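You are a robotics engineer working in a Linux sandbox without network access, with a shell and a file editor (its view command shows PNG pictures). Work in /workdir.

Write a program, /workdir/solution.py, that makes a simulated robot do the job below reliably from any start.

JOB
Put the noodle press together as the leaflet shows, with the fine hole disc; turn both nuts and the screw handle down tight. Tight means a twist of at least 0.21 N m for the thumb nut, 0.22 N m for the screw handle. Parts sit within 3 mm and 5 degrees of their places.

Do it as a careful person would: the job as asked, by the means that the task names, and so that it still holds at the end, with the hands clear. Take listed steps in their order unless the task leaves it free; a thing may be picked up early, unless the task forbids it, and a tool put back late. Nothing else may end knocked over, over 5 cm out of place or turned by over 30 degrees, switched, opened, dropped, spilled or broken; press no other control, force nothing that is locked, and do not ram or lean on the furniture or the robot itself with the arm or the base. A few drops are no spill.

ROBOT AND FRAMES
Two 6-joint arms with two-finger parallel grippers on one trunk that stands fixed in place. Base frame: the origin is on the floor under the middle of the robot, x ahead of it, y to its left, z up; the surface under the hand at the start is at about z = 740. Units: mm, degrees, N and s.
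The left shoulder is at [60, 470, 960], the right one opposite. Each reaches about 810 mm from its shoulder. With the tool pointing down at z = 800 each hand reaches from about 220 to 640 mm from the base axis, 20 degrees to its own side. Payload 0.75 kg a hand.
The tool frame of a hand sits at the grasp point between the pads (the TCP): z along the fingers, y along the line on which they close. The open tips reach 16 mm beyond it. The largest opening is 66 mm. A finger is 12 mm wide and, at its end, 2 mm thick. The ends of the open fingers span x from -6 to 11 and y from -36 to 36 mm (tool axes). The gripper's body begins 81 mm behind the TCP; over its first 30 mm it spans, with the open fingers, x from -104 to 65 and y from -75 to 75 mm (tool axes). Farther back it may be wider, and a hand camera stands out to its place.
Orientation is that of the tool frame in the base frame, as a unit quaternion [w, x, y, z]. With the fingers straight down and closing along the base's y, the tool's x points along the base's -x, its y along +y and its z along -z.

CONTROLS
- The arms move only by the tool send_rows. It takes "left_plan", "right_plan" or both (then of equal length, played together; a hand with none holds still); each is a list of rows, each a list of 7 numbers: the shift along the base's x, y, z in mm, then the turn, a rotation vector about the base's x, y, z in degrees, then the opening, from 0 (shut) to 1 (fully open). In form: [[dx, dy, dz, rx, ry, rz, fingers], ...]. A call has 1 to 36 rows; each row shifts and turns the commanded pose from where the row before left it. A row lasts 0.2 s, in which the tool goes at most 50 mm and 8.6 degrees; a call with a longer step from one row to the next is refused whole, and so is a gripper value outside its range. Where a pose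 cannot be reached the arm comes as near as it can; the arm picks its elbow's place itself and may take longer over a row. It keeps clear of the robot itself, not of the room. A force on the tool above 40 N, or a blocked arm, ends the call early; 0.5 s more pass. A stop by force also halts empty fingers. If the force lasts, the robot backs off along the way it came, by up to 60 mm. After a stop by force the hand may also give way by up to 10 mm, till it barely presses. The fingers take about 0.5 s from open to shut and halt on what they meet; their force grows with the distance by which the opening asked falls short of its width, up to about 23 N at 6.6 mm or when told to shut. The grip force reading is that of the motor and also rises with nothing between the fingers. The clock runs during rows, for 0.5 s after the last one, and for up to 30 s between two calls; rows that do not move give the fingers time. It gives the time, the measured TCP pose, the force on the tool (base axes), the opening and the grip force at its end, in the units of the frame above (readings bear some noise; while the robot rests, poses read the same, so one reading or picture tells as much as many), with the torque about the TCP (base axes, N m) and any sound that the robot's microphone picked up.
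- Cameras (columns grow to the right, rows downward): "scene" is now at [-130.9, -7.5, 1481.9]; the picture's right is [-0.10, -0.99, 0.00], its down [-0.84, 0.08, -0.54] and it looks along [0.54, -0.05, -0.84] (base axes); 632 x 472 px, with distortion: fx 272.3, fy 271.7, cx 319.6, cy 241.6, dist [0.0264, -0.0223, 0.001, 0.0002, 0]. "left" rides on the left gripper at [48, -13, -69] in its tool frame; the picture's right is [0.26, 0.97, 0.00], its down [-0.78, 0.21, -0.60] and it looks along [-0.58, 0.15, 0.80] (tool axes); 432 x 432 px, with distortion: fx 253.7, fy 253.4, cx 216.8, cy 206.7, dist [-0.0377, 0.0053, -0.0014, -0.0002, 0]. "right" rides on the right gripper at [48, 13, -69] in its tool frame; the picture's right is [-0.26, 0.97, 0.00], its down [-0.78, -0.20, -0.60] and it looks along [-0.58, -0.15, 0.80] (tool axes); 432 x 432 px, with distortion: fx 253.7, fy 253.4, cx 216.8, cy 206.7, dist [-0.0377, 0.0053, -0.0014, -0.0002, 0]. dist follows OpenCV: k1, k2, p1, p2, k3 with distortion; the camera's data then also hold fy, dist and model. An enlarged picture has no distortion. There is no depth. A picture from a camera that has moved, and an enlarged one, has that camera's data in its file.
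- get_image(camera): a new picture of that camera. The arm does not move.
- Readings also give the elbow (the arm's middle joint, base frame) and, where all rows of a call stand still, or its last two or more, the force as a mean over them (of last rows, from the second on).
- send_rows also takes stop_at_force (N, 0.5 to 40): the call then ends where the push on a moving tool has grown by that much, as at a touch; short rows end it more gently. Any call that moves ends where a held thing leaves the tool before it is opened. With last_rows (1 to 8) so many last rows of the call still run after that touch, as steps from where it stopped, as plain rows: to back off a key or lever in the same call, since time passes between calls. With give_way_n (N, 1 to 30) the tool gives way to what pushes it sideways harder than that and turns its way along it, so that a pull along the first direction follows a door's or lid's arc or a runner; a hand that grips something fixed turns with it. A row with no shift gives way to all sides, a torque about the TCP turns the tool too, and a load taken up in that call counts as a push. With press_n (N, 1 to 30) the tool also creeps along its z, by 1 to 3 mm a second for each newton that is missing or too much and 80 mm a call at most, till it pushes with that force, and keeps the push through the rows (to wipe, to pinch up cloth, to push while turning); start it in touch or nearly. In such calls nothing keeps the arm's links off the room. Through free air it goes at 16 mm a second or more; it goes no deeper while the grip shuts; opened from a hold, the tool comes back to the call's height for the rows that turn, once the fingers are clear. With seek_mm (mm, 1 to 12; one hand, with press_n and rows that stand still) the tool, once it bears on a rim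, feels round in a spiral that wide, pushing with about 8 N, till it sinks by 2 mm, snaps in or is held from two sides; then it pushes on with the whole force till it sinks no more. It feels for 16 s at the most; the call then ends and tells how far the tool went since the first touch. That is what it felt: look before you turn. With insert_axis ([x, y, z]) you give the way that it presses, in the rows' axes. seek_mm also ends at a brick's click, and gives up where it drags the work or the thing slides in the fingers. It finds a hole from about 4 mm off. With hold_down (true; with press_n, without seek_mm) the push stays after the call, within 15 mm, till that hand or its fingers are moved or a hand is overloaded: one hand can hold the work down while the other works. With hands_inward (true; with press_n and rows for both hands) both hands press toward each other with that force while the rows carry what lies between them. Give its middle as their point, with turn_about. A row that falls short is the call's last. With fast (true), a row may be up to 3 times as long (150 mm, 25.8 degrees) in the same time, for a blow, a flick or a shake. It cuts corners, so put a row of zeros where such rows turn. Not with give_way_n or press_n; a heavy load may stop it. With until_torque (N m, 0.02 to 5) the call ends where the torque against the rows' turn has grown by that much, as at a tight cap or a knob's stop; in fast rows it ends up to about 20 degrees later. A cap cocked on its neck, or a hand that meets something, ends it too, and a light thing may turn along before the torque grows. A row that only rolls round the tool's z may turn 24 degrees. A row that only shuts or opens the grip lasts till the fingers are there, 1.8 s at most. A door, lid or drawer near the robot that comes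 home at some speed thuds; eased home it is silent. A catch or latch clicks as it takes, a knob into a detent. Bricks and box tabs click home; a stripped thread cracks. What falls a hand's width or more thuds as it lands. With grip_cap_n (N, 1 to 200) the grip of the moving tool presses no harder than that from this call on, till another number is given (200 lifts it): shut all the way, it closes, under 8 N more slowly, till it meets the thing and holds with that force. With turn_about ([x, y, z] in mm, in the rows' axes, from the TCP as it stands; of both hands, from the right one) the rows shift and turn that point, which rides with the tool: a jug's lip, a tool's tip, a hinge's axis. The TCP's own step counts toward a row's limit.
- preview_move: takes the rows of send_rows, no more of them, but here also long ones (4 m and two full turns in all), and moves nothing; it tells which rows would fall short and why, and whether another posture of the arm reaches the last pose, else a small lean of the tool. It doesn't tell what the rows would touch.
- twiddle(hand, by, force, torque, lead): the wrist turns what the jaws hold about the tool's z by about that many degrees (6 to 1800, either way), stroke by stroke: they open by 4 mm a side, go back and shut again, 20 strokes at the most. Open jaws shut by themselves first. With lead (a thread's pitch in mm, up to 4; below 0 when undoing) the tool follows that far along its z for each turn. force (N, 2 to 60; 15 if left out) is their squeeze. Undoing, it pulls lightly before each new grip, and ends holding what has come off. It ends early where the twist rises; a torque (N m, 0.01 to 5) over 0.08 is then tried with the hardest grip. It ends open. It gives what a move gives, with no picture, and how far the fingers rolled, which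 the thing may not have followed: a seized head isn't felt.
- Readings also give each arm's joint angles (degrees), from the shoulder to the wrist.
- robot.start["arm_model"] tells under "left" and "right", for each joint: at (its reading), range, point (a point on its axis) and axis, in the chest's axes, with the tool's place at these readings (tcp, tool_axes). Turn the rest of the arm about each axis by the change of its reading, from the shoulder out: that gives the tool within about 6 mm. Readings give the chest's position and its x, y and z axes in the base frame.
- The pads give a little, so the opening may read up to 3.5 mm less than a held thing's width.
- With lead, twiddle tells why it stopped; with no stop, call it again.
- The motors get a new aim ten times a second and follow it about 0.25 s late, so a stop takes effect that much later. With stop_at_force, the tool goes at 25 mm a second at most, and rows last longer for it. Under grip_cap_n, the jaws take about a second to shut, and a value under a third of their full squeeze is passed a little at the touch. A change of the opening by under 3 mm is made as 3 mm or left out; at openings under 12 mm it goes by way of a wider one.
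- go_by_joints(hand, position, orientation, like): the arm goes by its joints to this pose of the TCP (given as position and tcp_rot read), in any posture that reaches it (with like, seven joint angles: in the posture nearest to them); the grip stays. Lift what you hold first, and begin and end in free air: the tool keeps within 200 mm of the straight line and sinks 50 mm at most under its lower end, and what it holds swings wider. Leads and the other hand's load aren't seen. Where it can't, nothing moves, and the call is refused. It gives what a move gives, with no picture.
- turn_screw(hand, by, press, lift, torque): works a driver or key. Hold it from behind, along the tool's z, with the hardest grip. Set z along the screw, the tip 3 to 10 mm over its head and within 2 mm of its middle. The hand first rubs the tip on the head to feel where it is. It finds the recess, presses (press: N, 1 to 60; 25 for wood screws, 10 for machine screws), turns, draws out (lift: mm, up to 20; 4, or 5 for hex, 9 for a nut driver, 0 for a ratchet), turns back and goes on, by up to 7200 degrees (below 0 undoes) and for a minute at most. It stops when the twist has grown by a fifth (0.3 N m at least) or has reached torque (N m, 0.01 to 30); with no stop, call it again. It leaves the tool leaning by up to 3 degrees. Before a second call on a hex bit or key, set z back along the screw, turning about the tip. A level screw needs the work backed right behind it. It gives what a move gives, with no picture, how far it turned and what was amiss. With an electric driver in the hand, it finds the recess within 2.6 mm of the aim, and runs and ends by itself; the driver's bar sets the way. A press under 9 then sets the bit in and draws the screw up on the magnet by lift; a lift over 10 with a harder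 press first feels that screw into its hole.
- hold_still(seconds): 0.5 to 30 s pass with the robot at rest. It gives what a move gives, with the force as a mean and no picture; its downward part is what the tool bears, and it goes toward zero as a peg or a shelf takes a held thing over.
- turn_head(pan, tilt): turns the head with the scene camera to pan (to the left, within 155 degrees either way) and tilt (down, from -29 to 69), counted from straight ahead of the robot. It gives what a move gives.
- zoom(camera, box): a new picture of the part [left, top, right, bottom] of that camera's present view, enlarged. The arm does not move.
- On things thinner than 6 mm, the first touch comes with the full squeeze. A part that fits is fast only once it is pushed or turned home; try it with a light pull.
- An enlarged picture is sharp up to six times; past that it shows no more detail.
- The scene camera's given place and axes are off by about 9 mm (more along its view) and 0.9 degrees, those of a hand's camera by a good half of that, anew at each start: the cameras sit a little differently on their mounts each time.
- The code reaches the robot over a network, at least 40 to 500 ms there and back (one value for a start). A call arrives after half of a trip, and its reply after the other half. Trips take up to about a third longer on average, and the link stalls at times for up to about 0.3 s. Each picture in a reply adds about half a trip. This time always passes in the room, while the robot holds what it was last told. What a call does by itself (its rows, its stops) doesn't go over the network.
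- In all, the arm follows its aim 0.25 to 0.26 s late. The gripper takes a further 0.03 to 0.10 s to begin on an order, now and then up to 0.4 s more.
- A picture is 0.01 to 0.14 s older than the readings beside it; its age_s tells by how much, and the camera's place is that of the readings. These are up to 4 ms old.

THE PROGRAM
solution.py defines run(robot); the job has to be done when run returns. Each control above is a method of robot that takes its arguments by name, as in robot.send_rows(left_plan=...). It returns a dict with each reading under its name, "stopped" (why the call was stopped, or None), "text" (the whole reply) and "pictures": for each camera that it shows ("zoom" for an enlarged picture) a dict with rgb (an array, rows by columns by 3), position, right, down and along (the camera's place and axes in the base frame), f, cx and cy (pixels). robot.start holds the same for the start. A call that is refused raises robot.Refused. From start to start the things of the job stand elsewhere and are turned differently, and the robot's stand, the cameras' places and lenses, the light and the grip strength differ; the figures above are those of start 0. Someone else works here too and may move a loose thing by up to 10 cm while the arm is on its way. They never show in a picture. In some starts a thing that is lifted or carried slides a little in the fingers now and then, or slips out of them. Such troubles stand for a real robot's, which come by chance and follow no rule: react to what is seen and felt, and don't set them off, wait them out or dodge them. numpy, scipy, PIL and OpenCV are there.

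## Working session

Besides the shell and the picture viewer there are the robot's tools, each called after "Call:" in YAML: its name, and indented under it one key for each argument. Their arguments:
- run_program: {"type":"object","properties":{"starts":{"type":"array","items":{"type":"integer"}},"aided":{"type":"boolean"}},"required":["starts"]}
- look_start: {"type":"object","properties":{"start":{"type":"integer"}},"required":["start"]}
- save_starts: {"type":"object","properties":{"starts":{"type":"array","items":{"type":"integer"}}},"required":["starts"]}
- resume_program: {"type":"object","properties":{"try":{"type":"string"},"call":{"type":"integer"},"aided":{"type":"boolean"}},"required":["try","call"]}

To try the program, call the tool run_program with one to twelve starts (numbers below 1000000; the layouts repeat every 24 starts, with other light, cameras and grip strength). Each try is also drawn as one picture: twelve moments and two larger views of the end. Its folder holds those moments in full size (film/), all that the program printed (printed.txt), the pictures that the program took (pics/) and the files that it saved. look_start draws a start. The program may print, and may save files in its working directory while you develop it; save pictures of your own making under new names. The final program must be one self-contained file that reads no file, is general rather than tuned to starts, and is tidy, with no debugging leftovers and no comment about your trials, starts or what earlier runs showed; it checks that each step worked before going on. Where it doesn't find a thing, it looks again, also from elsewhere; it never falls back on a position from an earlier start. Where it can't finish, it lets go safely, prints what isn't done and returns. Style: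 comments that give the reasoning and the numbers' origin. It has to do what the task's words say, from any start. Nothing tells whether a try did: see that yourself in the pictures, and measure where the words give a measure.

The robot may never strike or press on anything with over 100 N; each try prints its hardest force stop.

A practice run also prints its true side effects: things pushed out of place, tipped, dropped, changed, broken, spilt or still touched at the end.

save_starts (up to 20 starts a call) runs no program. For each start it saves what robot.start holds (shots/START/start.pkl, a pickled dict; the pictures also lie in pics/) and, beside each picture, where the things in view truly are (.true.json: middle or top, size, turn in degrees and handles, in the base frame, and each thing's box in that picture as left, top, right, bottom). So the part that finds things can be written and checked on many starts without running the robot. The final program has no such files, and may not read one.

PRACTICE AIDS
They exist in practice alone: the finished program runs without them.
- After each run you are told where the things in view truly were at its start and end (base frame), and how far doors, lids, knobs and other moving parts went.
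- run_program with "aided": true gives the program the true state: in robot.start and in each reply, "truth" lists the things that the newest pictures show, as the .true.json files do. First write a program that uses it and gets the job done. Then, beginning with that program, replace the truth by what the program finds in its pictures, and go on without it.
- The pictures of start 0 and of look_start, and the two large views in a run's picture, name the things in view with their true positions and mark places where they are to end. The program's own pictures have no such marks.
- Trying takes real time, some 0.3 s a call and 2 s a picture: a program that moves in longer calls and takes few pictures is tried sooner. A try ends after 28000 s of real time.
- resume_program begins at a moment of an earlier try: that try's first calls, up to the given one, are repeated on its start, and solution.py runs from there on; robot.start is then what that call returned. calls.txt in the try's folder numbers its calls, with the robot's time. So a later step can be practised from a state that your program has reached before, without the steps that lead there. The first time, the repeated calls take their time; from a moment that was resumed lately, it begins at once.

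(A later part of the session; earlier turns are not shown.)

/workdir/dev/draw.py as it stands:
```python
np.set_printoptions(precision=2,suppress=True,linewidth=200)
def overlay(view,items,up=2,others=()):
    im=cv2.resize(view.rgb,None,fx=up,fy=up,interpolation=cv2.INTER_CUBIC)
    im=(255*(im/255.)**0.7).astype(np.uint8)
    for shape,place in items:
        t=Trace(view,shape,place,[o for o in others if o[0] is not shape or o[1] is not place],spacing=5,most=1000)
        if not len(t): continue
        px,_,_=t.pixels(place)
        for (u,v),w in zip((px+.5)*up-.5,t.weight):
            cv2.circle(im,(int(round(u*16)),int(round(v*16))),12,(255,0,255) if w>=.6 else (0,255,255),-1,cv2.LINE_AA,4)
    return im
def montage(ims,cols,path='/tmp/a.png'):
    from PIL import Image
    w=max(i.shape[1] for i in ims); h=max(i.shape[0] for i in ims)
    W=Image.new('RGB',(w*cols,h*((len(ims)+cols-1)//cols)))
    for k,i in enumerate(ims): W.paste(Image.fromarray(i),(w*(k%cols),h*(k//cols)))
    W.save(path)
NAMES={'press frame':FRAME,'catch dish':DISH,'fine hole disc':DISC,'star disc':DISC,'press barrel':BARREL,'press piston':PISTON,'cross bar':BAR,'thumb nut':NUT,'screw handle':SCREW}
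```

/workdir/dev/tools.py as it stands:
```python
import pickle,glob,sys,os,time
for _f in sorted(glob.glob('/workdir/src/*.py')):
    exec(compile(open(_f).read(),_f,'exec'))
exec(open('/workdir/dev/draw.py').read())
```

```bash
cd /workdir; cat dev/log.py | head -150; cat dev/show.py; ls runs | tail -20
```

```text
# ======== DEV LOGGING ========
def _wrap(name,before=None,after=None,owner=None):
    G=globals(); f=getattr(owner,name) if owner else G[name]
    def g(*a,**k):
        if before: before(*a,**k)
        r=f(*a,**k)
        if after: after(r,*a,**k)
        return r
    setattr(owner,name,g) if owner else G.__setitem__(name,g)
def T(): return '[%d t=%.0f]'%(SPY.n,SPY.t)
def tr(thing): truth(thing.kind.name,'frame')
EV=[]
def ev(s): EV.append(s)
_wrap('pick',lambda rig,a,t,g:print(T(),'PICK',t.name,a.hand,'from',t.place[:3,3],'tilt %.0f'%tilt_of(t.place@g.hold@pose(turn=(180,0,0))),'w',g.width,'back',g.backward),
      lambda r,rig,a,t,g:print(T(),'  picked',a.reading('opening'),a.reading('finger_force'),'in hand',gap(inv(g.hold),t.local)))
_wrap('lay_down',lambda rig,a,s:(print(T(),'LAY',a.load.name,s.place[:3,3]),ev('lay '+a.load.name)))
_wrap('set_down',lambda rig,a:(print(T(),'SETDOWN',a.load.name),ev('SETDOWN '+a.load.name)))
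_wrap('bring',lambda rig,a,s:print(T(),'BRING',a.load.name))
_wrap('drag',lambda rig,f,h:(print(T(),'HAUL',h.arm.hand,h.post,len(h.path),gap(h.path[0],h.path[-1]),[t.name for t in h.in_way]),ev('haul %s %d'%(h.arm.hand,10*len(h.path)))),lambda r,rig,f,h:(print(T(),'  hauled',gap(h.path[-1],f.place)),truth('frame','dish')))
_wrap('pull',lambda rig,f,h,s:print(T(),' PULL',len(s),gap(s[0],s[-1]),'cost %.1f'%pinch(rig,h,f,s)[0]),lambda r,rig,f,h,s:(print(T(),'  pulled',gap(s[-1],f.place)),ev('pull')))
_wrap('line_up',None,lambda r,rig,arm,seat,w:print(T(),'  lined',gap(seat.way(inv(arm.load.local))[-2],arm.place)))
_wrap('push',None,lambda r,arm,*a,**k:print('    push short',r,arm.reading('ft_force')),Arm)
_wrap('let_go',lambda arm,parent,*a:print(T(),'  let go',arm.load.name,parent and (inv(parent.place)@arm.load.place)[:3,3],'tilt %.1f'%tilt_of(arm.load.place),'tool',parent and (inv(parent.place)@arm.place)[:3,3]))
def _insp(r,rig,arm,thing,*a,**k):
    print(T(),'  inspected',thing.name,thing.local[:3,3],'tilt %.1f'%tilt_of(thing.local),'world',gap(thing.root.place,thing.place)[:2]); tr(thing)
    ev('%s@%.1f'%(thing.name,norm(thing.local[:2,3])))
_wrap('inspect',None,_insp)
_wrap('insert',None,lambda r,rig,arm,seat,w:print(T(),'  inserted'))
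_wrap('take_again',None,lambda r,rig,arm,thing,seat:print(T(),'  stroke',thing.name,np.array(misfit(thing,seat)),'off',gap(arm.place,over_thread(arm,thing)),'open',arm.reading('opening'),arm.reading('finger_force')))
_tighten=tighten
def tighten(arm,idle):
    ser=[]; f=arm.follow
    def note():
        y=''
        if 'now' in SPY.__dict__ and os.environ.get('YAW','1'):
            SPY.zoom(camera=arm.hand,box=[100,150,330,380]); c=[t for t in SPY.now if t['name'] in('thumb nut','screw handle')]
            if c: y='/%.0f'%min(c,key=lambda t:norm((arm.place[:3,3]-t['centre'])[:2]))['yaw']
        ser.append('%.0f:%.2f%s'%(arm.q[5],arm.twist,y))
    def follow(*a,**k):
        r=f(*a,**k); note(); return r
    note(); arm.follow=follow
    try: r=_tighten(arm,idle)
    finally: del arm.follow
    note()
    print(T(),'  TWIST %.2f idle %.2f'%(r,idle),arm.reading('opening'),arm.reading('finger_force'),' '.join(ser)); ev('%.2f'%r)
    return r
_wrap('fold',None,lambda r,rig,arm,f:print(T(),'  folded %.1f'%norm(swing(-arm.load.local[:3,2],UP)),apply(arm.load.local,HANDLE)))
_wrap('advance',lambda job,thing,*a:checkpoint(job,thing.name),lambda r,job,thing,s,w:(print(T(),'ADVANCED',thing.name,r,np.array(misfit(thing,s))),r and ev('['+thing.name+']')),Job)
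_wrap('rehearse',None,lambda r,job,h=None:print('  rehearsed',h and (h.arm.hand,len(h.path)),r[0],'%.1f'%r[1]),Job)
_wrap('wake',None,lambda r,job:print(T(),'WOKE near',job.rig.near,'missing',[t.name for t in job.loose+[job.leaflet] if t not in job.rig.things]),Job)
_wrap('forget',lambda rig,t:print(T(),'  FORGET',t.name,t.place[:3,3]),None,Rig)
_wrap('back_out',lambda rig,a:(print(T(),'  BACK OUT'),ev('backout')),None,Rig)
_wrap('sweep',lambda job,t,*a:(print(T(),'  SWEEP',t.name),ev('sweep')),None,Job)
_wrap('put_aside',lambda job,a:print(T(),'  PUT ASIDE'),None,Job)
def _cap(job,*a,**k):
    if SPY.t>float(os.environ.get('CAP',2900)): raise SystemError('TIME CAP')
_wrap('survey',_cap,None,Job)
_ti=Trouble.__init__
def _trouble(self,*a):
    _ti(self,*a); print(T(),'TROUBLE',*a); ev('!%d %s'%(SPY.n,*a))
Trouble.__init__=_trouble
_hc=hole_count
def hole_count(*a):
    n=_hc(*a); print('    holes',n); return n
_init=Job.__init__
def _remember(job,robot):
    global JOB
    JOB=job; _init(job,robot)
Job.__init__=_remember
def _end(job):
    say('; '.join(EV)[-1500:])
    say(T(),'END cpu %.0f rss %d'%(time.process_time(),resource.getrusage(resource.RUSAGE_SELF).ru_maxrss/1024),'pending',[s[0].name for s in job.pending()])
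_run=run
def run(robot):
    try: _run(spy(robot))
    except SystemError: ev('TIME CAP')
    except Exception:
        print(traceback.format_exc()); checkpoint(JOB,'CRASH'); raise
    finally: _end(JOB)
def resume(robot,path):
    spy(robot); job=restore(path)
    def go():
        try: job.build()
        except Trouble as t: print('Giving up',t)
        job.leave()
    try: guarded(job,go)
    finally: _end(job)
# usage: show.py run call [call...]  -> /tmp/a.png with overlays
exec(open('/workdir/dev/tools.py').read())
K={k.name:k for k in list(globals().values()) if isinstance(k,Kind)}
class C: place=np.eye(4); arm=None
ims=[]; up=float(os.environ.get('UP',1)); d=sorted(glob.glob('/workdir/runs/'+sys.argv[1]+'*'))[0]
for n in sys.argv[2:]:
    e=pickle.load(open(d+'/ov/%04d.pkl'%int(n),'rb')); C.place=e['place']
    v=View(dict(rgb=cv2.imdecode(e['jpg'],1),f=e['f'],cx=e['cx'],cy=e['cy']),C)
    it=[(K[k].shape,p) for k,p in e['things']]+[(jaws(o),p) for o,p in e['jaws']]
    im=overlay(v,[] if os.environ.get('RAW') else it,up,it); cv2.putText(im,'%s %s %s'%(n,e['name'],e['ok']),(3,14),0,.5,(255,0,0),1); ims.append(im)
montage(ims,min(len(ims),int(os.environ.get('COLS',3))))
035_start5
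035_start7
036_start0
036_start1
036_start11
036_start7
037_start0
037_start1
037_start11
037_start7
038_start1
038_start10
038_start2
038_start27
038_start33
038_start35
038_start4
038_start5
038_start6
038_start8
```

```bash
cd /workdir; cat dev/harness.py; python3 dev/show.py 038_start5 628 629 631 635 636 && echo OK
```

```text
# ======== DEV HARNESS ========
import pickle,time,os,traceback,json,resource,builtins
exec(open('/workdir/dev/draw.py').read())
LOGF=None
def print(*a,**k):
    global LOGF
    LOGF=LOGF or open('log.txt','a',buffering=1)
    builtins.print(*a,**k,file=LOGF)
def say(*a): builtins.print(*a,flush=True); print(*a)
class Spy:
    def __init__(s,robot): s._r=robot; s.start=robot.start; s.n=0; s.truth={}; s.t=0; s._note(robot.start); s.f=open('readings.txt','a',buffering=1)
    def _note(s,r):
        s.t=r.get('time',s.t)
        if r.get('truth'): s.now=r['truth']; s.truth.update({t['name']+(str(i) if 'nut' in t['name'] else ''):t for i,t in enumerate(r['truth'])})
    def __getattr__(s,name):
        f=getattr(s._r,name)
        if name=='Refused': return f
        def g(**kw):
            s.n+=1; r=f(**kw); s._note(r)
            if name!='zoom':
                h='left' if 'left_plan' in kw else 'right'
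                s.f.write(json.dumps([s.n,s.t,h,len(kw.get(h+'_plan',[])),*[r.get(h+'_'+k) for k in('position','joint angles','ft_force','torque','opening','finger_force')],r.get('stopped')])+'\n')
            if r.get('stopped'): print('  !! stop at call',s.n,name,r['stopped'])
            if 'heard' in r.get('text','').lower(): print('  !! sound at',s.n,[l for l in r['text'].split('\n') if 'heard' in l.lower()])
            return r
        return g
SPY=None; LOGV=[]
_fitted=Rig.fitted
def fitted(self,*a,**k):
    f=_fitted(self,*a,**k); LOGV[:]=[f]; return f
Rig.fitted=fitted
_observe=Rig.observe
def observe(self,view,node,*a,**k):
    before=node.place; cam=view.camera
    ok=_observe(self,view,node,*a,**k); f=LOGV[-1]
    name=getattr(node,'name','fingers'); d=gap(before,f.place)
    tr=''
    if "now" in SPY.__dict__ and node not in self.arms:
        T=[t for t in SPY.now if NAMES.get(t['name']) is node.kind]
        if T:
            t=min(T,key=lambda t:norm(node.middle-t['centre'])); tr=' err %s tilt %.1f/%s'%(np.round(node.middle-t['centre'],1),tilt_of(node.place),t.get('tilt'))
    print('    [%d] %s sees %-7s %s sc %.2f n %d sur %.1f d %s%s'%(SPY.n,cam.name,name,'ok' if ok else 'NO',f.score,f.count,f.surprise,np.round(d,1),tr))
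    os.makedirs('ov',exist_ok=True); big=view.width>700
    if not big or not os.path.exists('ov/%04d.pkl'%SPY.n) or not ok:
        pickle.dump(dict(jpg=cv2.imencode('.jpg',view.rgb,[cv2.IMWRITE_JPEG_QUALITY,95])[1],f=view.f,cx=view.cx,cy=view.cy,place=view.place,cam=cam.name,
            things=[(t.kind.name,t.place) for t in self.things],jaws=[(a.opening,a.place) for a in self.arms],name=name,fit=f.place,ok=ok,prior=before,
            spread=self.belief.expect(node,cam)[1],truth=SPY.__dict__.get('now')),open('ov/%04d.pkl'%SPY.n,'wb'))
    return ok
Rig.observe=observe
_settle=Arm.settle
def settle(self,tool,*a,**k):
    n=SPY.n; _settle(self,tool,*a,**k); print('    settle %s in %d: %s'%(self.hand,SPY.n-n,gap(self.place,tool)))
Arm.settle=settle
def _globals():
    return {k:v for k,v in globals().items() if isinstance(v,(Kind,type)) and getattr(v,'__module__',None)==Kind.__module__}
def checkpoint(job,label=''):
    G=_globals(); ids={id(v):k for k,v in G.items()}; ids.update({id(v.shape):k+'.shape' for k,v in G.items() if isinstance(v,Kind)})
    class P(pickle.Pickler):
        def persistent_id(s,o): return 'robot' if o is job.rig.robot else ids.get(id(o))
    job.rig.last={k:v for k,v in job.rig.last.items() if k!='pictures'}
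    with open('ck_%d.pkl'%SPY.n,'wb') as f: P(f).dump(job)
    print('== checkpoint',SPY.n,label,'t=%.0f cpu=%.0f'%(SPY.t,time.process_time()))
def restore(path):
    class U(pickle.Unpickler):
        def persistent_load(s,k): return SPY if k=='robot' else eval(k)
    job=U(open(path,'rb')).load(); SPY.n=int(path.split('_')[-1][:-4])
    r0=[a.read for a in job.rig.arms]
    job.rig.call('hold_still',seconds=0.5)
    print('restored; arms off by',[gap(r,a.read) for r,a in zip(r0,job.rig.arms)])
    return job
def spy(robot):
    global SPY
    SPY=Spy(robot); return SPY
def truth(*names):
    for t in SPY.__dict__.get('now',[]):
        if any(n in t['name'].split() for n in names) and t['centre'][2]>758 or t['centre'][2]<700: print('    TRUTH',*[v for k,v in t.items() if k not in('box','size')])
def guarded(job,f):
    try: f()
    except Exception:
        checkpoint(job,'CRASH'); raise
np.set_printoptions(precision=1,suppress=True,linewidth=200)
OK
```

View /tmp/a.png

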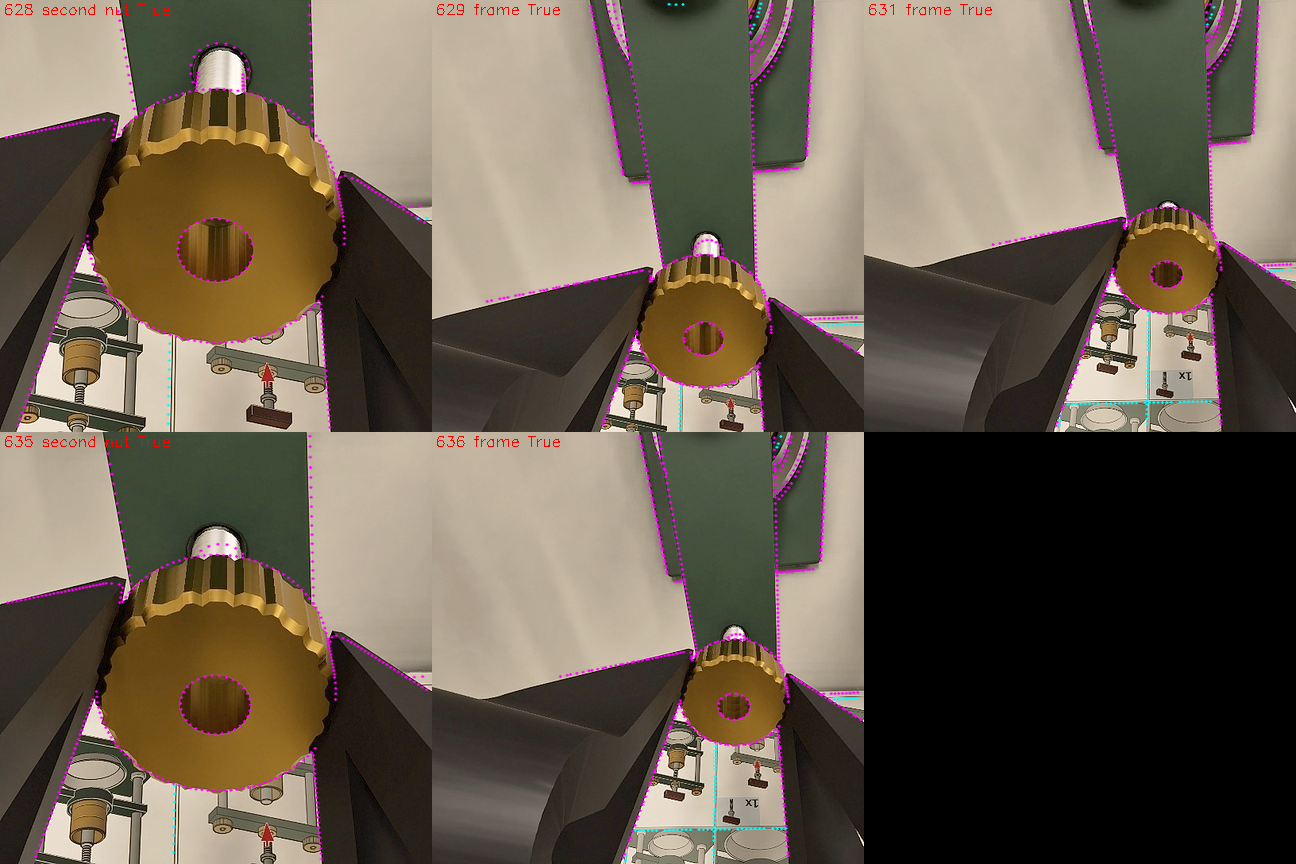

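```bash
cd /workdir; grep -n "second nut" runs/038_start5/log.txt | head -20; awk '/PICK second nut/{f=1} f{print; n++} n>120{exit}' runs/038_start5/log.txt | cut -c1-200
```

```text
12:    [17] scene sees second nut ok sc 0.88 n 54 sur 0.0 d [ 0.2  0.1 -0.3 -0.  -0.  -0. ] err [ 3.7 -5.4  1.8] tilt 0.0/0
31:    [28] left sees second nut NO sc 0.00 n 0 sur 0.0 d [0. 0. 0. 0. 0. 0.] err [-1.5 -0.5  1.8] tilt 0.0/0
41:    [38] right sees second nut ok sc 0.82 n 31 sur 0.3 d [ 0.7  0.4 -0.3  0.  -0.  -0. ] err [-3.  -0.   1.8] tilt 0.0/0
48:    [40] right sees second nut NO sc 0.71 n 9 sur 0.0 d [ 0.  -0.  -0.1  0.  -0.   0. ] err [-1.8 -0.3  1.8] tilt 0.0/0
60:    [56] scene sees second nut ok sc 0.89 n 54 sur 0.0 d [-0.1  0.  -0.3 -0.  -0.   0.2] err [-2.4 -0.2  1.8] tilt 0.0/0
101:    [107] scene sees second nut ok sc 0.88 n 54 sur 0.0 d [-0.1  0.1 -0.3 -0.  -0.  -0. ] err [-2.7  0.7  1.8] tilt 0.0/0
122:    [138] scene sees second nut ok sc 0.90 n 55 sur 0.0 d [ 0.1  0.  -0.2 -0.   0.  -0.4] err [-3.   1.   1.8] tilt 0.0/0
168:    [193] scene sees second nut ok sc 0.94 n 55 sur 0.0 d [ 0.   0.1 -0.2 -0.   0.  -0.5] err [-3.   1.   1.8] tilt 0.0/0
200:    [237] scene sees second nut ok sc 0.88 n 55 sur 0.0 d [ 0.1 -0.  -0.2 -0.   0.  -0.8] err [-3.1  1.3  1.8] tilt 0.0/0
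232:    [281] scene sees second nut ok sc 0.91 n 54 sur 0.0 d [ 0.1  0.1 -0.2 -0.   0.   0.1] err [-3.   1.1  1.8] tilt 0.0/0
263:    [331] scene sees second nut ok sc 0.90 n 54 sur 0.0 d [ 0.1  0.1 -0.2 -0.   0.   0. ] err [-3.   1.1  1.8] tilt 0.0/0
288:    [371] scene sees second nut ok sc 0.92 n 54 sur 0.0 d [ 0.1  0.1 -0.2 -0.   0.  -0.1] err [-3.5  1.3  1.8] tilt 0.0/0
309:    [409] scene sees second nut ok sc 0.92 n 54 sur 0.0 d [ 0.2  0.  -0.2 -0.   0.   0. ] err [-3.4  1.1  1.8] tilt 0.0/0
339:    [457] scene sees second nut ok sc 0.88 n 54 sur 0.0 d [ 0.1  0.  -0.2 -0.   0.   0. ] err [-3.5  1.1  1.8] tilt 0.0/0
359:    [496] scene sees second nut ok sc 0.91 n 54 sur 0.0 d [ 0.1  0.1 -0.2 -0.   0.  -0.2] err [-3.5  0.8  1.8] tilt 0.0/0
413:    [610] scene sees second nut ok sc 0.90 n 54 sur 0.0 d [ 0.1 -0.  -0.2 -0.   0.  -0.4] err [-3.6  0.6  1.8] tilt 0.1/0
414:== checkpoint 610 second nut t=900 cpu=124
415:[610 t=900] PICK second nut left from [305.4 210.6 740. ] tilt 0 w 29.7 back False
416:    [613] left sees second nut ok sc 0.65 n 171 sur 0.1 d [ 0.3 -0.2 -0.1 -0.1  0.   0. ] err [-3.5  0.6  1.8] tilt 0.1/0
417:    [615] left sees second nut ok sc 0.66 n 170 sur 0.1 d [ 0.2  0.  -0.1 -0.1  0.1  0. ] err [-3.4  0.7  1.8] tilt 0.2/0
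[610 t=900] PICK second nut left from [305.4 210.6 740. ] tilt 0 w 29.7 back False
    [613] left sees second nut ok sc 0.65 n 171 sur 0.1 d [ 0.3 -0.2 -0.1 -0.1  0.   0. ] err [-3.5  0.6  1.8] tilt 0.1/0
    [615] left sees second nut ok sc 0.66 n 170 sur 0.1 d [ 0.2  0.  -0.1 -0.1  0.1  0. ] err [-3.4  0.7  1.8] tilt 0.2/0
    settle left in 4: [-0.7 -0.6  0.5  0.2  0.2 -0.1]
    [620] left sees second nut ok sc 0.66 n 170 sur 0.1 d [ 0.   0.2  0.1 -0.1  0.1  0. ] err [-3.4  0.8  1.8] tilt 0.3/0
    [625] left sees second nut ok sc 0.76 n 140 sur 2.8 d [-1.9  1.2 -0.8 -0.2 -0.2  0. ] err [-3.9  0.3  0.7] tilt 1.2/1
[625 t=932]   picked 27.9 22.7 in hand [ 0.3  0.4  0.1 -0.8  0.   0. ]
[625 t=932] BRING second nut
    [628] left sees second nut ok sc 0.74 n 141 sur 0.0 d [-0.1  0.   0.1  0.  -0.1  0. ] err [-2.4  2.4  1. ] tilt 0.2/0
    [629] left sees frame   ok sc 0.90 n 160 sur 3.2 d [ 4.1  0.4 -0.5 -0.  -0.3  0. ] err [-2.2  1.9 -0.5] tilt 0.1/0
    [631] left sees frame   ok sc 0.96 n 137 sur 0.5 d [ 0.7  0.   0.  -0.   0.  -0. ] err [-1.8  1.9 -0.5] tilt 0.1/0
    settle left in 3: [-0.4  0.3 -0.  -0.   0.  -0.2]
    [635] left sees frame   NO sc 0.00 n 0 sur 0.0 d [0. 0. 0. 0. 0. 0.] err [-1.8  1.9 -0.5] tilt 0.1/0
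    [635] left sees second nut ok sc 0.71 n 142 sur 0.1 d [-0.   0.  -0.   0.1  0.1 -0. ] err [-4.8  1.4  1.4] tilt 0.1/1
    [636] left sees frame   ok sc 0.94 n 135 sur 0.1 d [-0.1  0.  -0.  -0.1  0.   0. ] err [-1.8  2.  -0.5] tilt 0.1/0
[636 t=956]   lined [ 0.1 -0.2  0.1  0.1  0.1  0.2]
    push short [-0.5  0.3 -6.4] [14.6, -6.4, 5.9]
    push short [-0.5  0.2 -8.5] [15.1, -5.9, 5.9]
    push short [ 0.2 -0.1  0.7] [-13.9, 6.9, -6.0]
    settle left in 1: [-0.1 -0.2  0.5 -0.   0.   0.1]
    [641] left sees frame   NO sc 0.00 n 0 sur 0.0 d [0. 0. 0. 0. 0. 0.] err [-1.8  2.  -0.5] tilt 0.1/0
    [641] left sees second nut ok sc 0.71 n 142 sur 0.0 d [ 0.   0.   0.1  0.1  0.  -0. ] err [-4.8  1.1  1. ] tilt 0.1/1
    [642] left sees frame   ok sc 0.91 n 141 sur 0.3 d [ 0.6 -0.   0.  -0.1  0.  -0.1] err [-1.5  2.1 -0.5] tilt 0.2/0
    settle left in 3: [-0.5  0.3  0.4 -0.1  0.2  0. ]
    [646] left sees frame   NO sc 0.00 n 0 sur 0.0 d [0. 0. 0. 0. 0. 0.] err [-1.5  2.1 -0.5] tilt 0.2/0
    [646] left sees second nut ok sc 0.72 n 142 sur 0.0 d [-0.  0.  0.  0.  0. -0.] err [-5.1  1.6  0.9] tilt 0.2/1
    [647] left sees frame   ok sc 0.93 n 137 sur 0.4 d [ 0.5  0.2  0.  -0.   0.   0. ] err [-1.1  2.3 -0.5] tilt 0.2/0
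[647 t=976]   lined [-0.5 -0.4 -0.1  0.1 -0.2  0. ]
    push short [ 0.2  0.  -7. ] [14.4, -6.4, 5.1]
    push short [ 0.1  0.1 -8.9] [12.5, -4.9, 5.8]
    push short [0.2 0.8 0.3] [-14.3, 7.3, -5.6]
    settle left in 1: [-0.2 -0.1 -0.7 -0.1 -0.1 -0.2]
    [652] left sees frame   NO sc 0.00 n 0 sur 0.0 d [0. 0. 0. 0. 0. 0.] err [-1.1  2.3 -0.5] tilt 0.2/0
    [652] left sees second nut ok sc 0.69 n 142 sur 0.0 d [ 0.   0.   0.   0.1  0.  -0. ] err [-5.1  2.   1. ] tilt 0.2/1
    [653] left sees frame   ok sc 0.92 n 135 sur 0.1 d [ 0.2 -0.1  0.1 -0.1  0.  -0.1] err [-0.9  2.4 -0.5] tilt 0.2/0
[653 t=986]   lined [-0.2  0.1  0.8  0.1 -0.   0.3]
    push short [-0.5  0.3 -5.9] [15.9, -7.1, 5.8]
    push short [-0.5  0.2 -8.7] [15.5, -6.0, 7.1]
    push short [0.5 1.3 1.5] [-13.1, 6.8, -5.0]
    settle left in 6: [-0.1  0.2 -1.1 -0.2 -0.  -0.1]
    [663] left sees frame   NO sc 0.00 n 0 sur 0.0 d [0. 0. 0. 0. 0. 0.] err [-0.9  2.4 -0.5] tilt 0.2/0
    [663] left sees second nut ok sc 0.73 n 140 sur 2.0 d [-0.3  0.1 -1.5  0.5  1.9 -0. ] err [-5.   1.5  1.3] tilt 2.0/2
    [664] left sees frame   ok sc 0.92 n 140 sur 0.2 d [ 0.3  0.1 -0.1 -0.1  0.   0. ] err [-0.7  2.5 -0.5] tilt 0.3/0
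    settle left in 2: [ 0.1  0.3  0.3 -0.3  0.   0.1]
    [667] left sees frame   NO sc 0.00 n 0 sur 0.0 d [0. 0. 0. 0. 0. 0.] err [-0.7  2.5 -0.5] tilt 0.3/0
    [667] left sees second nut ok sc 0.72 n 137 sur 0.3 d [ 0.1 -0.1 -0.3 -0.   0.  -0. ] err [-4.4  1.3  1.2] tilt 0.1/1
    [668] left sees frame   ok sc 0.92 n 124 sur 0.1 d [ 0.2 -0.2 -0.  -0.   0.  -0. ] err [-0.5  2.5 -0.5] tilt 0.3/0
[668 t=1020]   lined [-0.4 -0.4  0.1  0.2 -0.1 -0.1]
    push short [-0.9  0.3 -6.8] [12.6, -6.2, 6.6]
    push short [-0.9  0.3 -8.9] [13.5, -5.1, 7.4]
    push short [-0.8  0.6  1.7] [-13.8, 5.5, -5.2]
    settle left in 2: [ 0.2  0.5 -0.2 -0.   0.   0.1]
    [674] left sees frame   NO sc 0.00 n 0 sur 0.0 d [0. 0. 0. 0. 0. 0.] err [-0.5  2.5 -0.5] tilt 0.3/0
    [674] left sees second nut ok sc 0.74 n 138 sur 0.3 d [ 0.1 -0.  -0.2  0.1  0.1  0. ] err [-4.5  1.1  1.3] tilt 0.3/1
    [675] left sees frame   ok sc 0.93 n 120 sur 0.1 d [ 0.4 -0.1 -0.1 -0.   0.   0. ] err [-0.3  2.5 -0.5] tilt 0.3/0
    settle left in 2: [ 0.  -0.3  0.4 -0.1 -0.   0.1]
    [678] left sees frame   NO sc 0.00 n 0 sur 0.0 d [0. 0. 0. 0. 0. 0.] err [-0.3  2.5 -0.5] tilt 0.3/0
    [678] left sees second nut ok sc 0.73 n 138 sur 0.1 d [ 0.   0.  -0.1  0.   0.1  0. ] err [-4.9  1.6  1.7] tilt 0.3/1
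    [679] left sees frame   ok sc 0.93 n 120 sur 0.2 d [ 0.4  0.2  0.  -0.   0.   0. ] err [ 0.   2.6 -0.5] tilt 0.3/0
[679 t=1041]   lined [-0.5  0.1 -0.5  0.1  0.1 -0.1]
    push short [ 0.5  0.1 -7.7] [14.5, -6.8, 5.2]
    push short [ 0.6  0.  -9.2] [12.1, -6.3, 6.2]
    push short [0.  0.2 0.1] [-14.4, 6.2, -5.4]
    settle left in 4: [ 0.5  0.5 -0.4  0.   0.  -0.3]
    [687] left sees frame   NO sc 0.00 n 0 sur 0.0 d [0. 0. 0. 0. 0. 0.] err [ 0.   2.6 -0.5] tilt 0.3/0
    [687] left sees second nut ok sc 0.73 n 138 sur 0.1 d [ 0.  -0.  -0.1  0.   0.1  0. ] err [-3.9  1.7  1.6] tilt 0.4/1
    [688] left sees frame   ok sc 0.89 n 121 sur 0.1 d [ 0.2 -0.1  0.1 -0.   0.  -0. ] err [ 0.1  2.7 -0.5] tilt 0.3/0
    settle left in 3: [ 0.3 -0.2 -0.1  0.1 -0.1  0.1]
    [692] left sees frame   NO sc 0.00 n 0 sur 0.0 d [0. 0. 0. 0. 0. 0.] err [ 0.1  2.7 -0.5] tilt 0.3/0
    [692] left sees second nut ok sc 0.71 n 137 sur 0.1 d [ 0.   0.  -0.1  0.1  0.1  0. ] err [-4.7  1.6  1.3] tilt 0.5/1
    [693] left sees frame   ok sc 0.89 n 125 sur 0.2 d [ 0.2  0.1  0.  -0.1  0.1 -0. ] err [ 0.4  2.9 -0.5] tilt 0.4/0
    settle left in 1: [ 0.1  0.   0.2  0.1  0.  -0.4]
    [695] left sees frame   NO sc 0.00 n 0 sur 0.0 d [0. 0. 0. 0. 0. 0.] err [ 0.4  2.9 -0.5] tilt 0.4/0
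    [695] left sees second nut ok sc 0.74 n 137 sur 0.0 d [-0.  -0.   0.  -0.   0.1  0. ] err [-4.1  1.6  1. ] tilt 0.5/1
    [696] left sees frame   ok sc 0.90 n 120 sur 0.1 d [ 0.   0.1 -0.  -0.   0.   0. ] err [ 0.5  3.  -0.5] tilt 0.4/0
[696 t=1077]   lined [-0.3 -0.1  0.1 -0.1  0.1  0.4]
    push short [ 0.2  0.3 -7.1] [13.7, -6.1, 5.1]
    push short [ 0.2  0.4 -9.1] [12.0, -4.5, 7.1]
    push short [0.1 0.1 1.4] [-13.4, 5.8, -5.1]
    settle left in 1: [ 0.2 -0.2  1.  -0.1  0.1  0.4]
    [701] left sees frame   NO sc 0.00 n 0 sur 0.0 d [0. 0. 0. 0. 0. 0.] err [ 0.5  3.  -0.5] tilt 0.4/0
    [701] left sees second nut ok sc 0.74 n 138 sur 0.0 d [ 0.  -0.  -0.1  0.   0.   0. ] err [-4.2  1.6  1. ] tilt 0.3/1
    [702] left sees frame   ok sc 0.90 n 122 sur 0.0 d [ 0.2 -0.   0.   0.  -0.   0. ] err [ 0.6  3.  -0.5] tilt 0.4/0
[702 t=1086]   lined [-0.5  0.3 -1.1  0.1 -0.  -0.4]
    push short [-0.7  0.4 -7.8] [14.0, -5.4, 5.6]
    push short [-0.6  0.4 -8.8] [14.1, -5.3, 6.4]
    push short [-0.4  1.  -0.5] [-13.1, 5.6, -5.0]
[705 t=1092] TROUBLE the second nut does not go in
Trying again, as the second nut does not go in.
    [721] scene sees frame   ok sc 0.75 n 412 sur 2.9 d [-2.  -0.3 -1.3  0.2 -0.1 -0.1] err [-1.1  2.4 -0.7] tilt 0.2/0
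    [721] scene sees screw   ok sc 0.74 n 131 sur 0.1 d [ 0.5 -0.2 -0.8 -0.   0.   0. ] err [-2.5  0.9 -0.3] tilt 92.6/93
    [721] scene sees block   ok sc 0.96 n 181 sur 0.3 d [-0.8  0.2  1.3  0.   0.1 -0. ]
    [721] scene sees disc    ok sc 0.92 n 63 sur 0.0 d [ 0.1  0.1 -0.2  0.   0.   0. ] err [-4.7  0.1  0.5] tilt 0.3/0
== checkpoint 721 second nut t=1098 cpu=130
[721 t=1098] PICK second nut left from [ 276.3  468.8 1088.9] tilt 1 w 29.7 back False
[721 t=1098]   picked 27.9 23.2 in hand [-0.  0.  0.  0.  0.  0.]
[721 t=1098] BRING second nut
    [723] left sees second nut ok sc 0.76 n 136 sur 0.1 d [-0.1  0.  -0.1 -0.   0.6  0. ] err [-3.2  2.2  0.7] tilt 0.7/1
    [724] left sees frame   ok sc 0.88 n 139 sur 0.9 d [ 2.2  0.4 -0.4  0.  -0.2  0. ] err [-0.6  2.6 -0.7] tilt 0.2/0
    [726] left sees frame   ok sc 0.92 n 132 sur 0.0 d [-0.1  0.1  0.2  0.   0.   0. ] err [-0.6  2.6 -0.7] tilt 0.2/0
    settle left in 3: [-0.6  0.1 -0.8  0.1  0.2  0.3]
    [730] left sees frame   NO sc 0.00 n 0 sur 0.0 d [0. 0. 0. 0. 0. 0.] err [-0.6  2.6 -0.7] tilt 0.2/0
    [730] left sees second nut ok sc 0.72 n 137 sur 0.0 d [ 0.  -0.  -0.  -0.1  0.   0. ] err [-3.8  1.2  0.7] tilt 0.3/1
    [731] left sees frame   ok sc 0.95 n 123 sur 0.1 d [0.3 0.  0.2 0.  0.  0. ] err [-0.3  2.6 -0.7] tilt 0.2/0
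[731 t=1123]   lined [ 0.1  0.1  0.7 -0.1 -0.1 -0.3]
    push short [-0.1  0.6 -6.1] [13.7, -5.1, 5.2]
    push short [-0.1  0.6 -8.8] [12.7, -5.2, 6.3]
    push short [0.2 0.  1.4] [-14.0, 6.0, -4.5]
    settle left in 1: [ 0.5  0.  -0.3  0.1 -0.1  0.3]
    [736] left sees frame   NO sc 0.00 n 0 sur 0.0 d [0. 0. 0. 0. 0. 0.] err [-0.3  2.6 -0.7] tilt 0.2/0
    [736] left sees second nut ok sc 0.76 n 138 sur 0.0 d [-0. -0.  0. -0.  0.  0.] err [-3.6  1.2  0.3] tilt 0.3/1
    [737] left sees frame   ok sc 0.95 n 125 sur 0.0 d [-0.  -0.1  0.  -0.   0.   0. ] err [-0.3  2.5 -0.7] tilt 0.2/0
    settle left in 1: [ 0.3  0.  -0.1 -0.1  0.  -0.2]
    [739] left sees frame   NO sc 0.00 n 0 sur 0.0 d [0. 0. 0. 0. 0. 0.] err [-0.3  2.5 -0.7] tilt 0.2/0
    [739] left sees second nut ok sc 0.72 n 139 sur 0.0 d [ 0. -0. -0. -0.  0.  0.] err [-3.2  1.5  1.3] tilt 0.1/1
    [740] left sees frame   ok sc 0.95 n 125 sur 0.3 d [0.3 0.3 0.2 0.  0.  0. ] err [-0.1  2.7 -0.7] tilt 0.2/0
[740 t=1136]   lined [-0.5  0.1  0.5  0.1 -0.   0.2]
    push short [-0.6  0.7 -6.5] [14.4, -5.5, 6.0]
    push short [-0.7  0.7 -8.9] [12.1, -5.1, 7.4]
    push short [-0.2  0.3  1.3] [-14.1, 5.8, -4.4]
    settle left in 3: [-0.3  0.1 -0.1  0.2 -0.1 -0.2]
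```

```bash
cd /workdir; for d in runs/03[4-8]_*; do echo "== $d"; grep -h "slipped out\|no longer in\|has slid\|not as it should\|does not get to its place as" $d/log.txt 2>/dev/null | grep TROUBLE | while read l; do n=$(echo $l | sed 's/\[\([0-9]*\).*/\1/'); echo "   $l  | $(grep -B8 -F "$l" $d/log.txt | grep FORGET | tail -1)"; done; done 2>&1 | cut -c1-220
```

```text
== runs/034_start0
== runs/034_start1
   [116 t=209] TROUBLE a thing slipped out of the fingers  | 
== runs/034_start11
   [170 t=261] TROUBLE a thing slipped out of the fingers  | [170 t=261]   FORGET disc [411.7 366.7 840. ]
   [274 t=386] TROUBLE the barrel is not as it should be in the fingers  | 
== runs/034_start2
   [117 t=202] TROUBLE a thing slipped out of the fingers  | 
== runs/034_start3
== runs/034_start5
   [397 t=524] TROUBLE a thing slipped out of the fingers  | [397 t=524]   FORGET bar [522.2 290.1 931.6]
   [2540 t=4174] TROUBLE a thing slipped out of the fingers  | [2540 t=4174]   FORGET screw [528.1 299.8 916.1]
== runs/034_start6
== runs/034_start7
== runs/034_start9
== runs/035_start0
== runs/035_start1
== runs/035_start11
== runs/035_start2
== runs/035_start5
== runs/035_start7
== runs/036_start0
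== runs/036_start1
== runs/036_start11
== runs/036_start7
== runs/037_start0
== runs/037_start1
== runs/037_start11
== runs/037_start7
== runs/038_start1
== runs/038_start10
== runs/038_start2
== runs/038_start27
== runs/038_start33
   [337 t=514] TROUBLE a thing slipped out of the fingers  | [337 t=514]   FORGET bar [ 536.9 -237.3  774.8]
   [478 t=691] TROUBLE a thing slipped out of the fingers  | [478 t=691]   FORGET first nut [314.5   0.6 800.1]
== runs/038_start35
== runs/038_start4
   [154 t=238] TROUBLE the dish has slid in the fingers  | 
   [181 t=271] TROUBLE a thing slipped out of the fingers  | [181 t=271]   FORGET dish [323.5 -94.1 765.2]
== runs/038_start5
   [121 t=215] TROUBLE a thing slipped out of the fingers  | [121 t=215]   FORGET dish [493.3 453.3 764.7]
== runs/038_start6
== runs/038_start8
   [192 t=302] TROUBLE a thing slipped out of the fingers  | [192 t=302]   FORGET dish [411.   98.  763.4]
   [285 t=453] TROUBLE a thing slipped out of the fingers  | [285 t=453]   FORGET disc [304.5 292.6 775.1]
   [319 t=490] TROUBLE a thing slipped out of the fingers  | [319 t=490]   FORGET disc [347.5 191.4 828.5]
```

```bash
cd /workdir; for d in runs/03[5-8]_*; do awk -v d=$d '/BRING/{name=$4" "$5; n=0} /lined/{n++} /let go/{if(name!="")printf "%s:%d ", name, n; name=""} /does not go in/&&/TROUBLE/{printf "%s:FAIL ",name} END{print " <- " d}' $d/log.txt; done; grep -n -B40 -A6 "TROUBLE the screw does not go down" runs/038_start6/log.txt | cut -c1-220 | tail -36
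```

```text
 <- runs/035_start0
 <- runs/035_start1
 <- runs/035_start11
 <- runs/035_start2
 <- runs/035_start5
 <- runs/035_start7
 <- runs/036_start0
 <- runs/036_start1
 <- runs/036_start11
 <- runs/036_start7
 <- runs/037_start0
 <- runs/037_start1
 <- runs/037_start11
 <- runs/037_start7
dish :1 disc :1 barrel :1 piston :1 bar :1 first nut:1 second nut:1 screw :1  <- runs/038_start1
dish :1 disc :1 barrel :1 piston :1 bar :1 first nut:4 second nut:4 screw :1  <- runs/038_start10
dish :1 disc :1 barrel :1 piston :1 bar :1 first nut:1 second nut:1 screw :1  <- runs/038_start2
dish :1 disc :1  <- runs/038_start27
dish :1 disc :1 barrel :1 piston :1 bar :1 first nut:0 first nut:1 second nut:1 screw :1  <- runs/038_start33
dish :1 disc :1 barrel :1 piston :1 bar :1 first nut:1  <- runs/038_start35
dish :0 dish :1 disc :1 barrel :1 piston :1 bar :1 first nut:1 second nut:1 screw :1  <- runs/038_start4
dish :1 disc :1 barrel :1 piston :1 bar :1 first nut:1 second nut:FAIL second nut:FAIL second nut:7 second nut:1 second nut:2  <- runs/038_start5
dish :1 disc :1 barrel :1 piston :1 bar :1 first nut:1 second nut:6 screw :1  <- runs/038_start6
dish :1 disc :1 barrel :1 piston :1 bar :1 first nut:1 second nut:2 screw :1  <- runs/038_start8
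510-    [826] right sees screw   ok sc 0.51 n 210 sur 0.2 d [-0.4 -0.   0.1 -0.   0.1  0.1] err [ 4.3  3.5 -1.4] tilt 0.3/0
511-[829 t=1420]   stroke screw [0.8 6.3 0.3] off [ 1.5  1.   0.6  0.2 -0.2 -0.1] open 17.5 20.0
512-    [834] right sees frame   ok sc 0.93 n 176 sur 0.3 d [ 0.7  0.2 -0.9  0.  -0.1 -0. ] err [ 3.8  4.4 -0.2] tilt 0.1/0
513-    [834] right sees screw   ok sc 0.51 n 211 sur 0.2 d [-0.3 -0.   0.1 -0.1  0.2  0.2] err [ 4.3  3.6 -1.3] tilt 0.2/0
514-[837 t=1435]   stroke screw [0.7 5.5 0.2] off [-0.6 -1.2 -0.7  0.1  0.1 -0. ] open 17.5 19.7
515-    [842] right sees frame   ok sc 0.92 n 181 sur 0.2 d [ 0.4 -0.  -0.7 -0.  -0.1 -0. ] err [ 3.8  4.4 -0.2] tilt 0.1/0
516-    [842] right sees screw   ok sc 0.50 n 210 sur 0.0 d [-0.2 -0.1  0.   0.   0.  -0.1] err [ 4.2  3.5 -2.1] tilt 0.2/0
517-[845 t=1449]   stroke screw [0.7 4.6 0.2] off [-1.3 -2.   0.1 -0.2 -0.  -0.3] open 17.5 19.9
518-    [850] right sees frame   ok sc 0.91 n 178 sur 0.2 d [ 0.3  0.1 -0.7 -0.  -0.  -0. ] err [ 3.9  4.4 -0.3] tilt 0.1/0
519-    [850] right sees screw   ok sc 0.53 n 212 sur 0.1 d [ 0.2  0.1 -0.5  0.1 -0.   0.1] err [ 4.3  3.6 -2.3] tilt 0.3/0
520-    settle right in 3: [ 0.1  0.3 -0.4 -0.   0.1  0.1]
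521-[856 t=1471]   stroke screw [0.7 3.5 0.3] off [ 1.2  0.7 -1.5  0.  -0.   0.3] open 17.5 19.6
522-    [861] right sees frame   ok sc 0.93 n 176 sur 0.2 d [ 0.1  0.1 -0.8 -0.  -0.  -0. ] err [ 3.9  4.4 -0.3] tilt 0.1/0
523-    [861] right sees screw   ok sc 0.52 n 212 sur 0.2 d [-0.3 -0.2  0.4 -0.1  0.  -0.2] err [ 4.2  3.5 -1.9] tilt 0.2/0
524-[864 t=1485]   stroke screw [0.7 2.8 0.1] off [-0.9 -0.9 -0.9 -0.   0.1 -0.4] open 17.5 19.8
525-    [869] right sees frame   ok sc 0.92 n 174 sur 0.2 d [ 0.7  0.1 -0.6  0.  -0.1  0. ] err [ 3.9  4.4 -0.3] tilt 0.1/0
526-    [869] right sees screw   ok sc 0.55 n 212 sur 0.1 d [ 0.2  0.  -0.1  0.  -0.1  0.1] err [ 4.3  3.6 -1.9] tilt 0.2/0
527-    settle right in 3: [-0.5 -1.  -0.2  0.2 -0.1 -0.1]
528-[875 t=1508]   stroke screw [0.7 2.  0.2] off [ 0.5 -0.1 -1.   0.1 -0.1  0.1] open 17.5 20.2
529-    [880] right sees frame   ok sc 0.92 n 182 sur 0.2 d [ 0.3  0.1 -0.8 -0.  -0.  -0. ] err [ 4.   4.4 -0.3] tilt 0.1/0
530-    [880] right sees screw   ok sc 0.56 n 190 sur 3.5 d [-0.1 -0.6 -2.1  0.6 -0.3  0.2] err [ 4.   2.8 -3.1] tilt 0.8/0
531-[883 t=1525]   stroke screw [ 1.  -0.2  0.8] off [ 0.2 -1.   1.1 -0.  -0.4 -0.3] open 17.5 20.0
532-    [888] right sees frame   ok sc 0.91 n 180 sur 0.1 d [ 0.2 -0.  -0.5 -0.  -0.  -0. ] err [ 4.   4.4 -0.3] tilt 0.1/0
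533-    [888] right sees screw   ok sc 0.50 n 211 sur 1.9 d [-0.1  0.4  1.5 -0.5  0.3  0.5] err [ 4.2  3.4 -2. ] tilt 0.3/0
534-[891 t=1544]   stroke screw [ 0.8 -0.1  0.3] off [ 0.5 -0.1  1.4  0.2 -0.5 -0.2] open 17.5 20.2
535-  !! stop at call 892 send_rows stopped in row 17 (right hand): the torque grew by the amount asked; the commanded pose is now the measured one
536-[905 t=1560]   TWIST 0.32 idle 0.08 17.5 20.1 103:-0.25/-77 104:0.23/-78 106:0.27/-80 109:0.31/-83 112:0.37/-85 115:0.39/-88 115:-0.05/-88
537-    [908] right sees frame   ok sc 0.82 n 205 sur 0.2 d [-0.1 -0.5  0.4 -0.  -0.  -0. ] err [ 3.9  4.4 -0.3] tilt 0.1/0
538-    [908] right sees screw   ok sc 0.68 n 182 sur 1.2 d [ 1.  -0.6 -4.1  0.1 -1.2  2. ] err [ 4.   3.2 -4.9] tilt 1.4/0
539:[908 t=1564] TROUBLE the screw does not go down its thread
540-Trying again, as the screw does not go down its thread.
541-    [929] scene sees frame   ok sc 0.81 n 463 sur 0.3 d [ 0.7 -0.4 -0.2 -0.  -0.   0.2] err [ 4.1  4.2 -0.3] tilt 0.1/0
542-    [929] scene sees block   ok sc 0.82 n 183 sur 0.2 d [-0.6  0.6  1.   0.   0.  -0. ]
543-    [929] scene sees disc    ok sc 0.98 n 71 sur 0.0 d [ 0.1  0.  -0.3  0.  -0.   0. ] err [-112.5  262.8  -62.6] tilt 0.2/0
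544-== checkpoint 929 screw t=1569 cpu=125
545-    [931] right sees frame   ok sc 0.75 n 229 sur 0.1 d [-0.   0.5  0.1  0.  -0.  -0.1] err [ 4.1  4.3 -0.3] tilt 0.1/0
```

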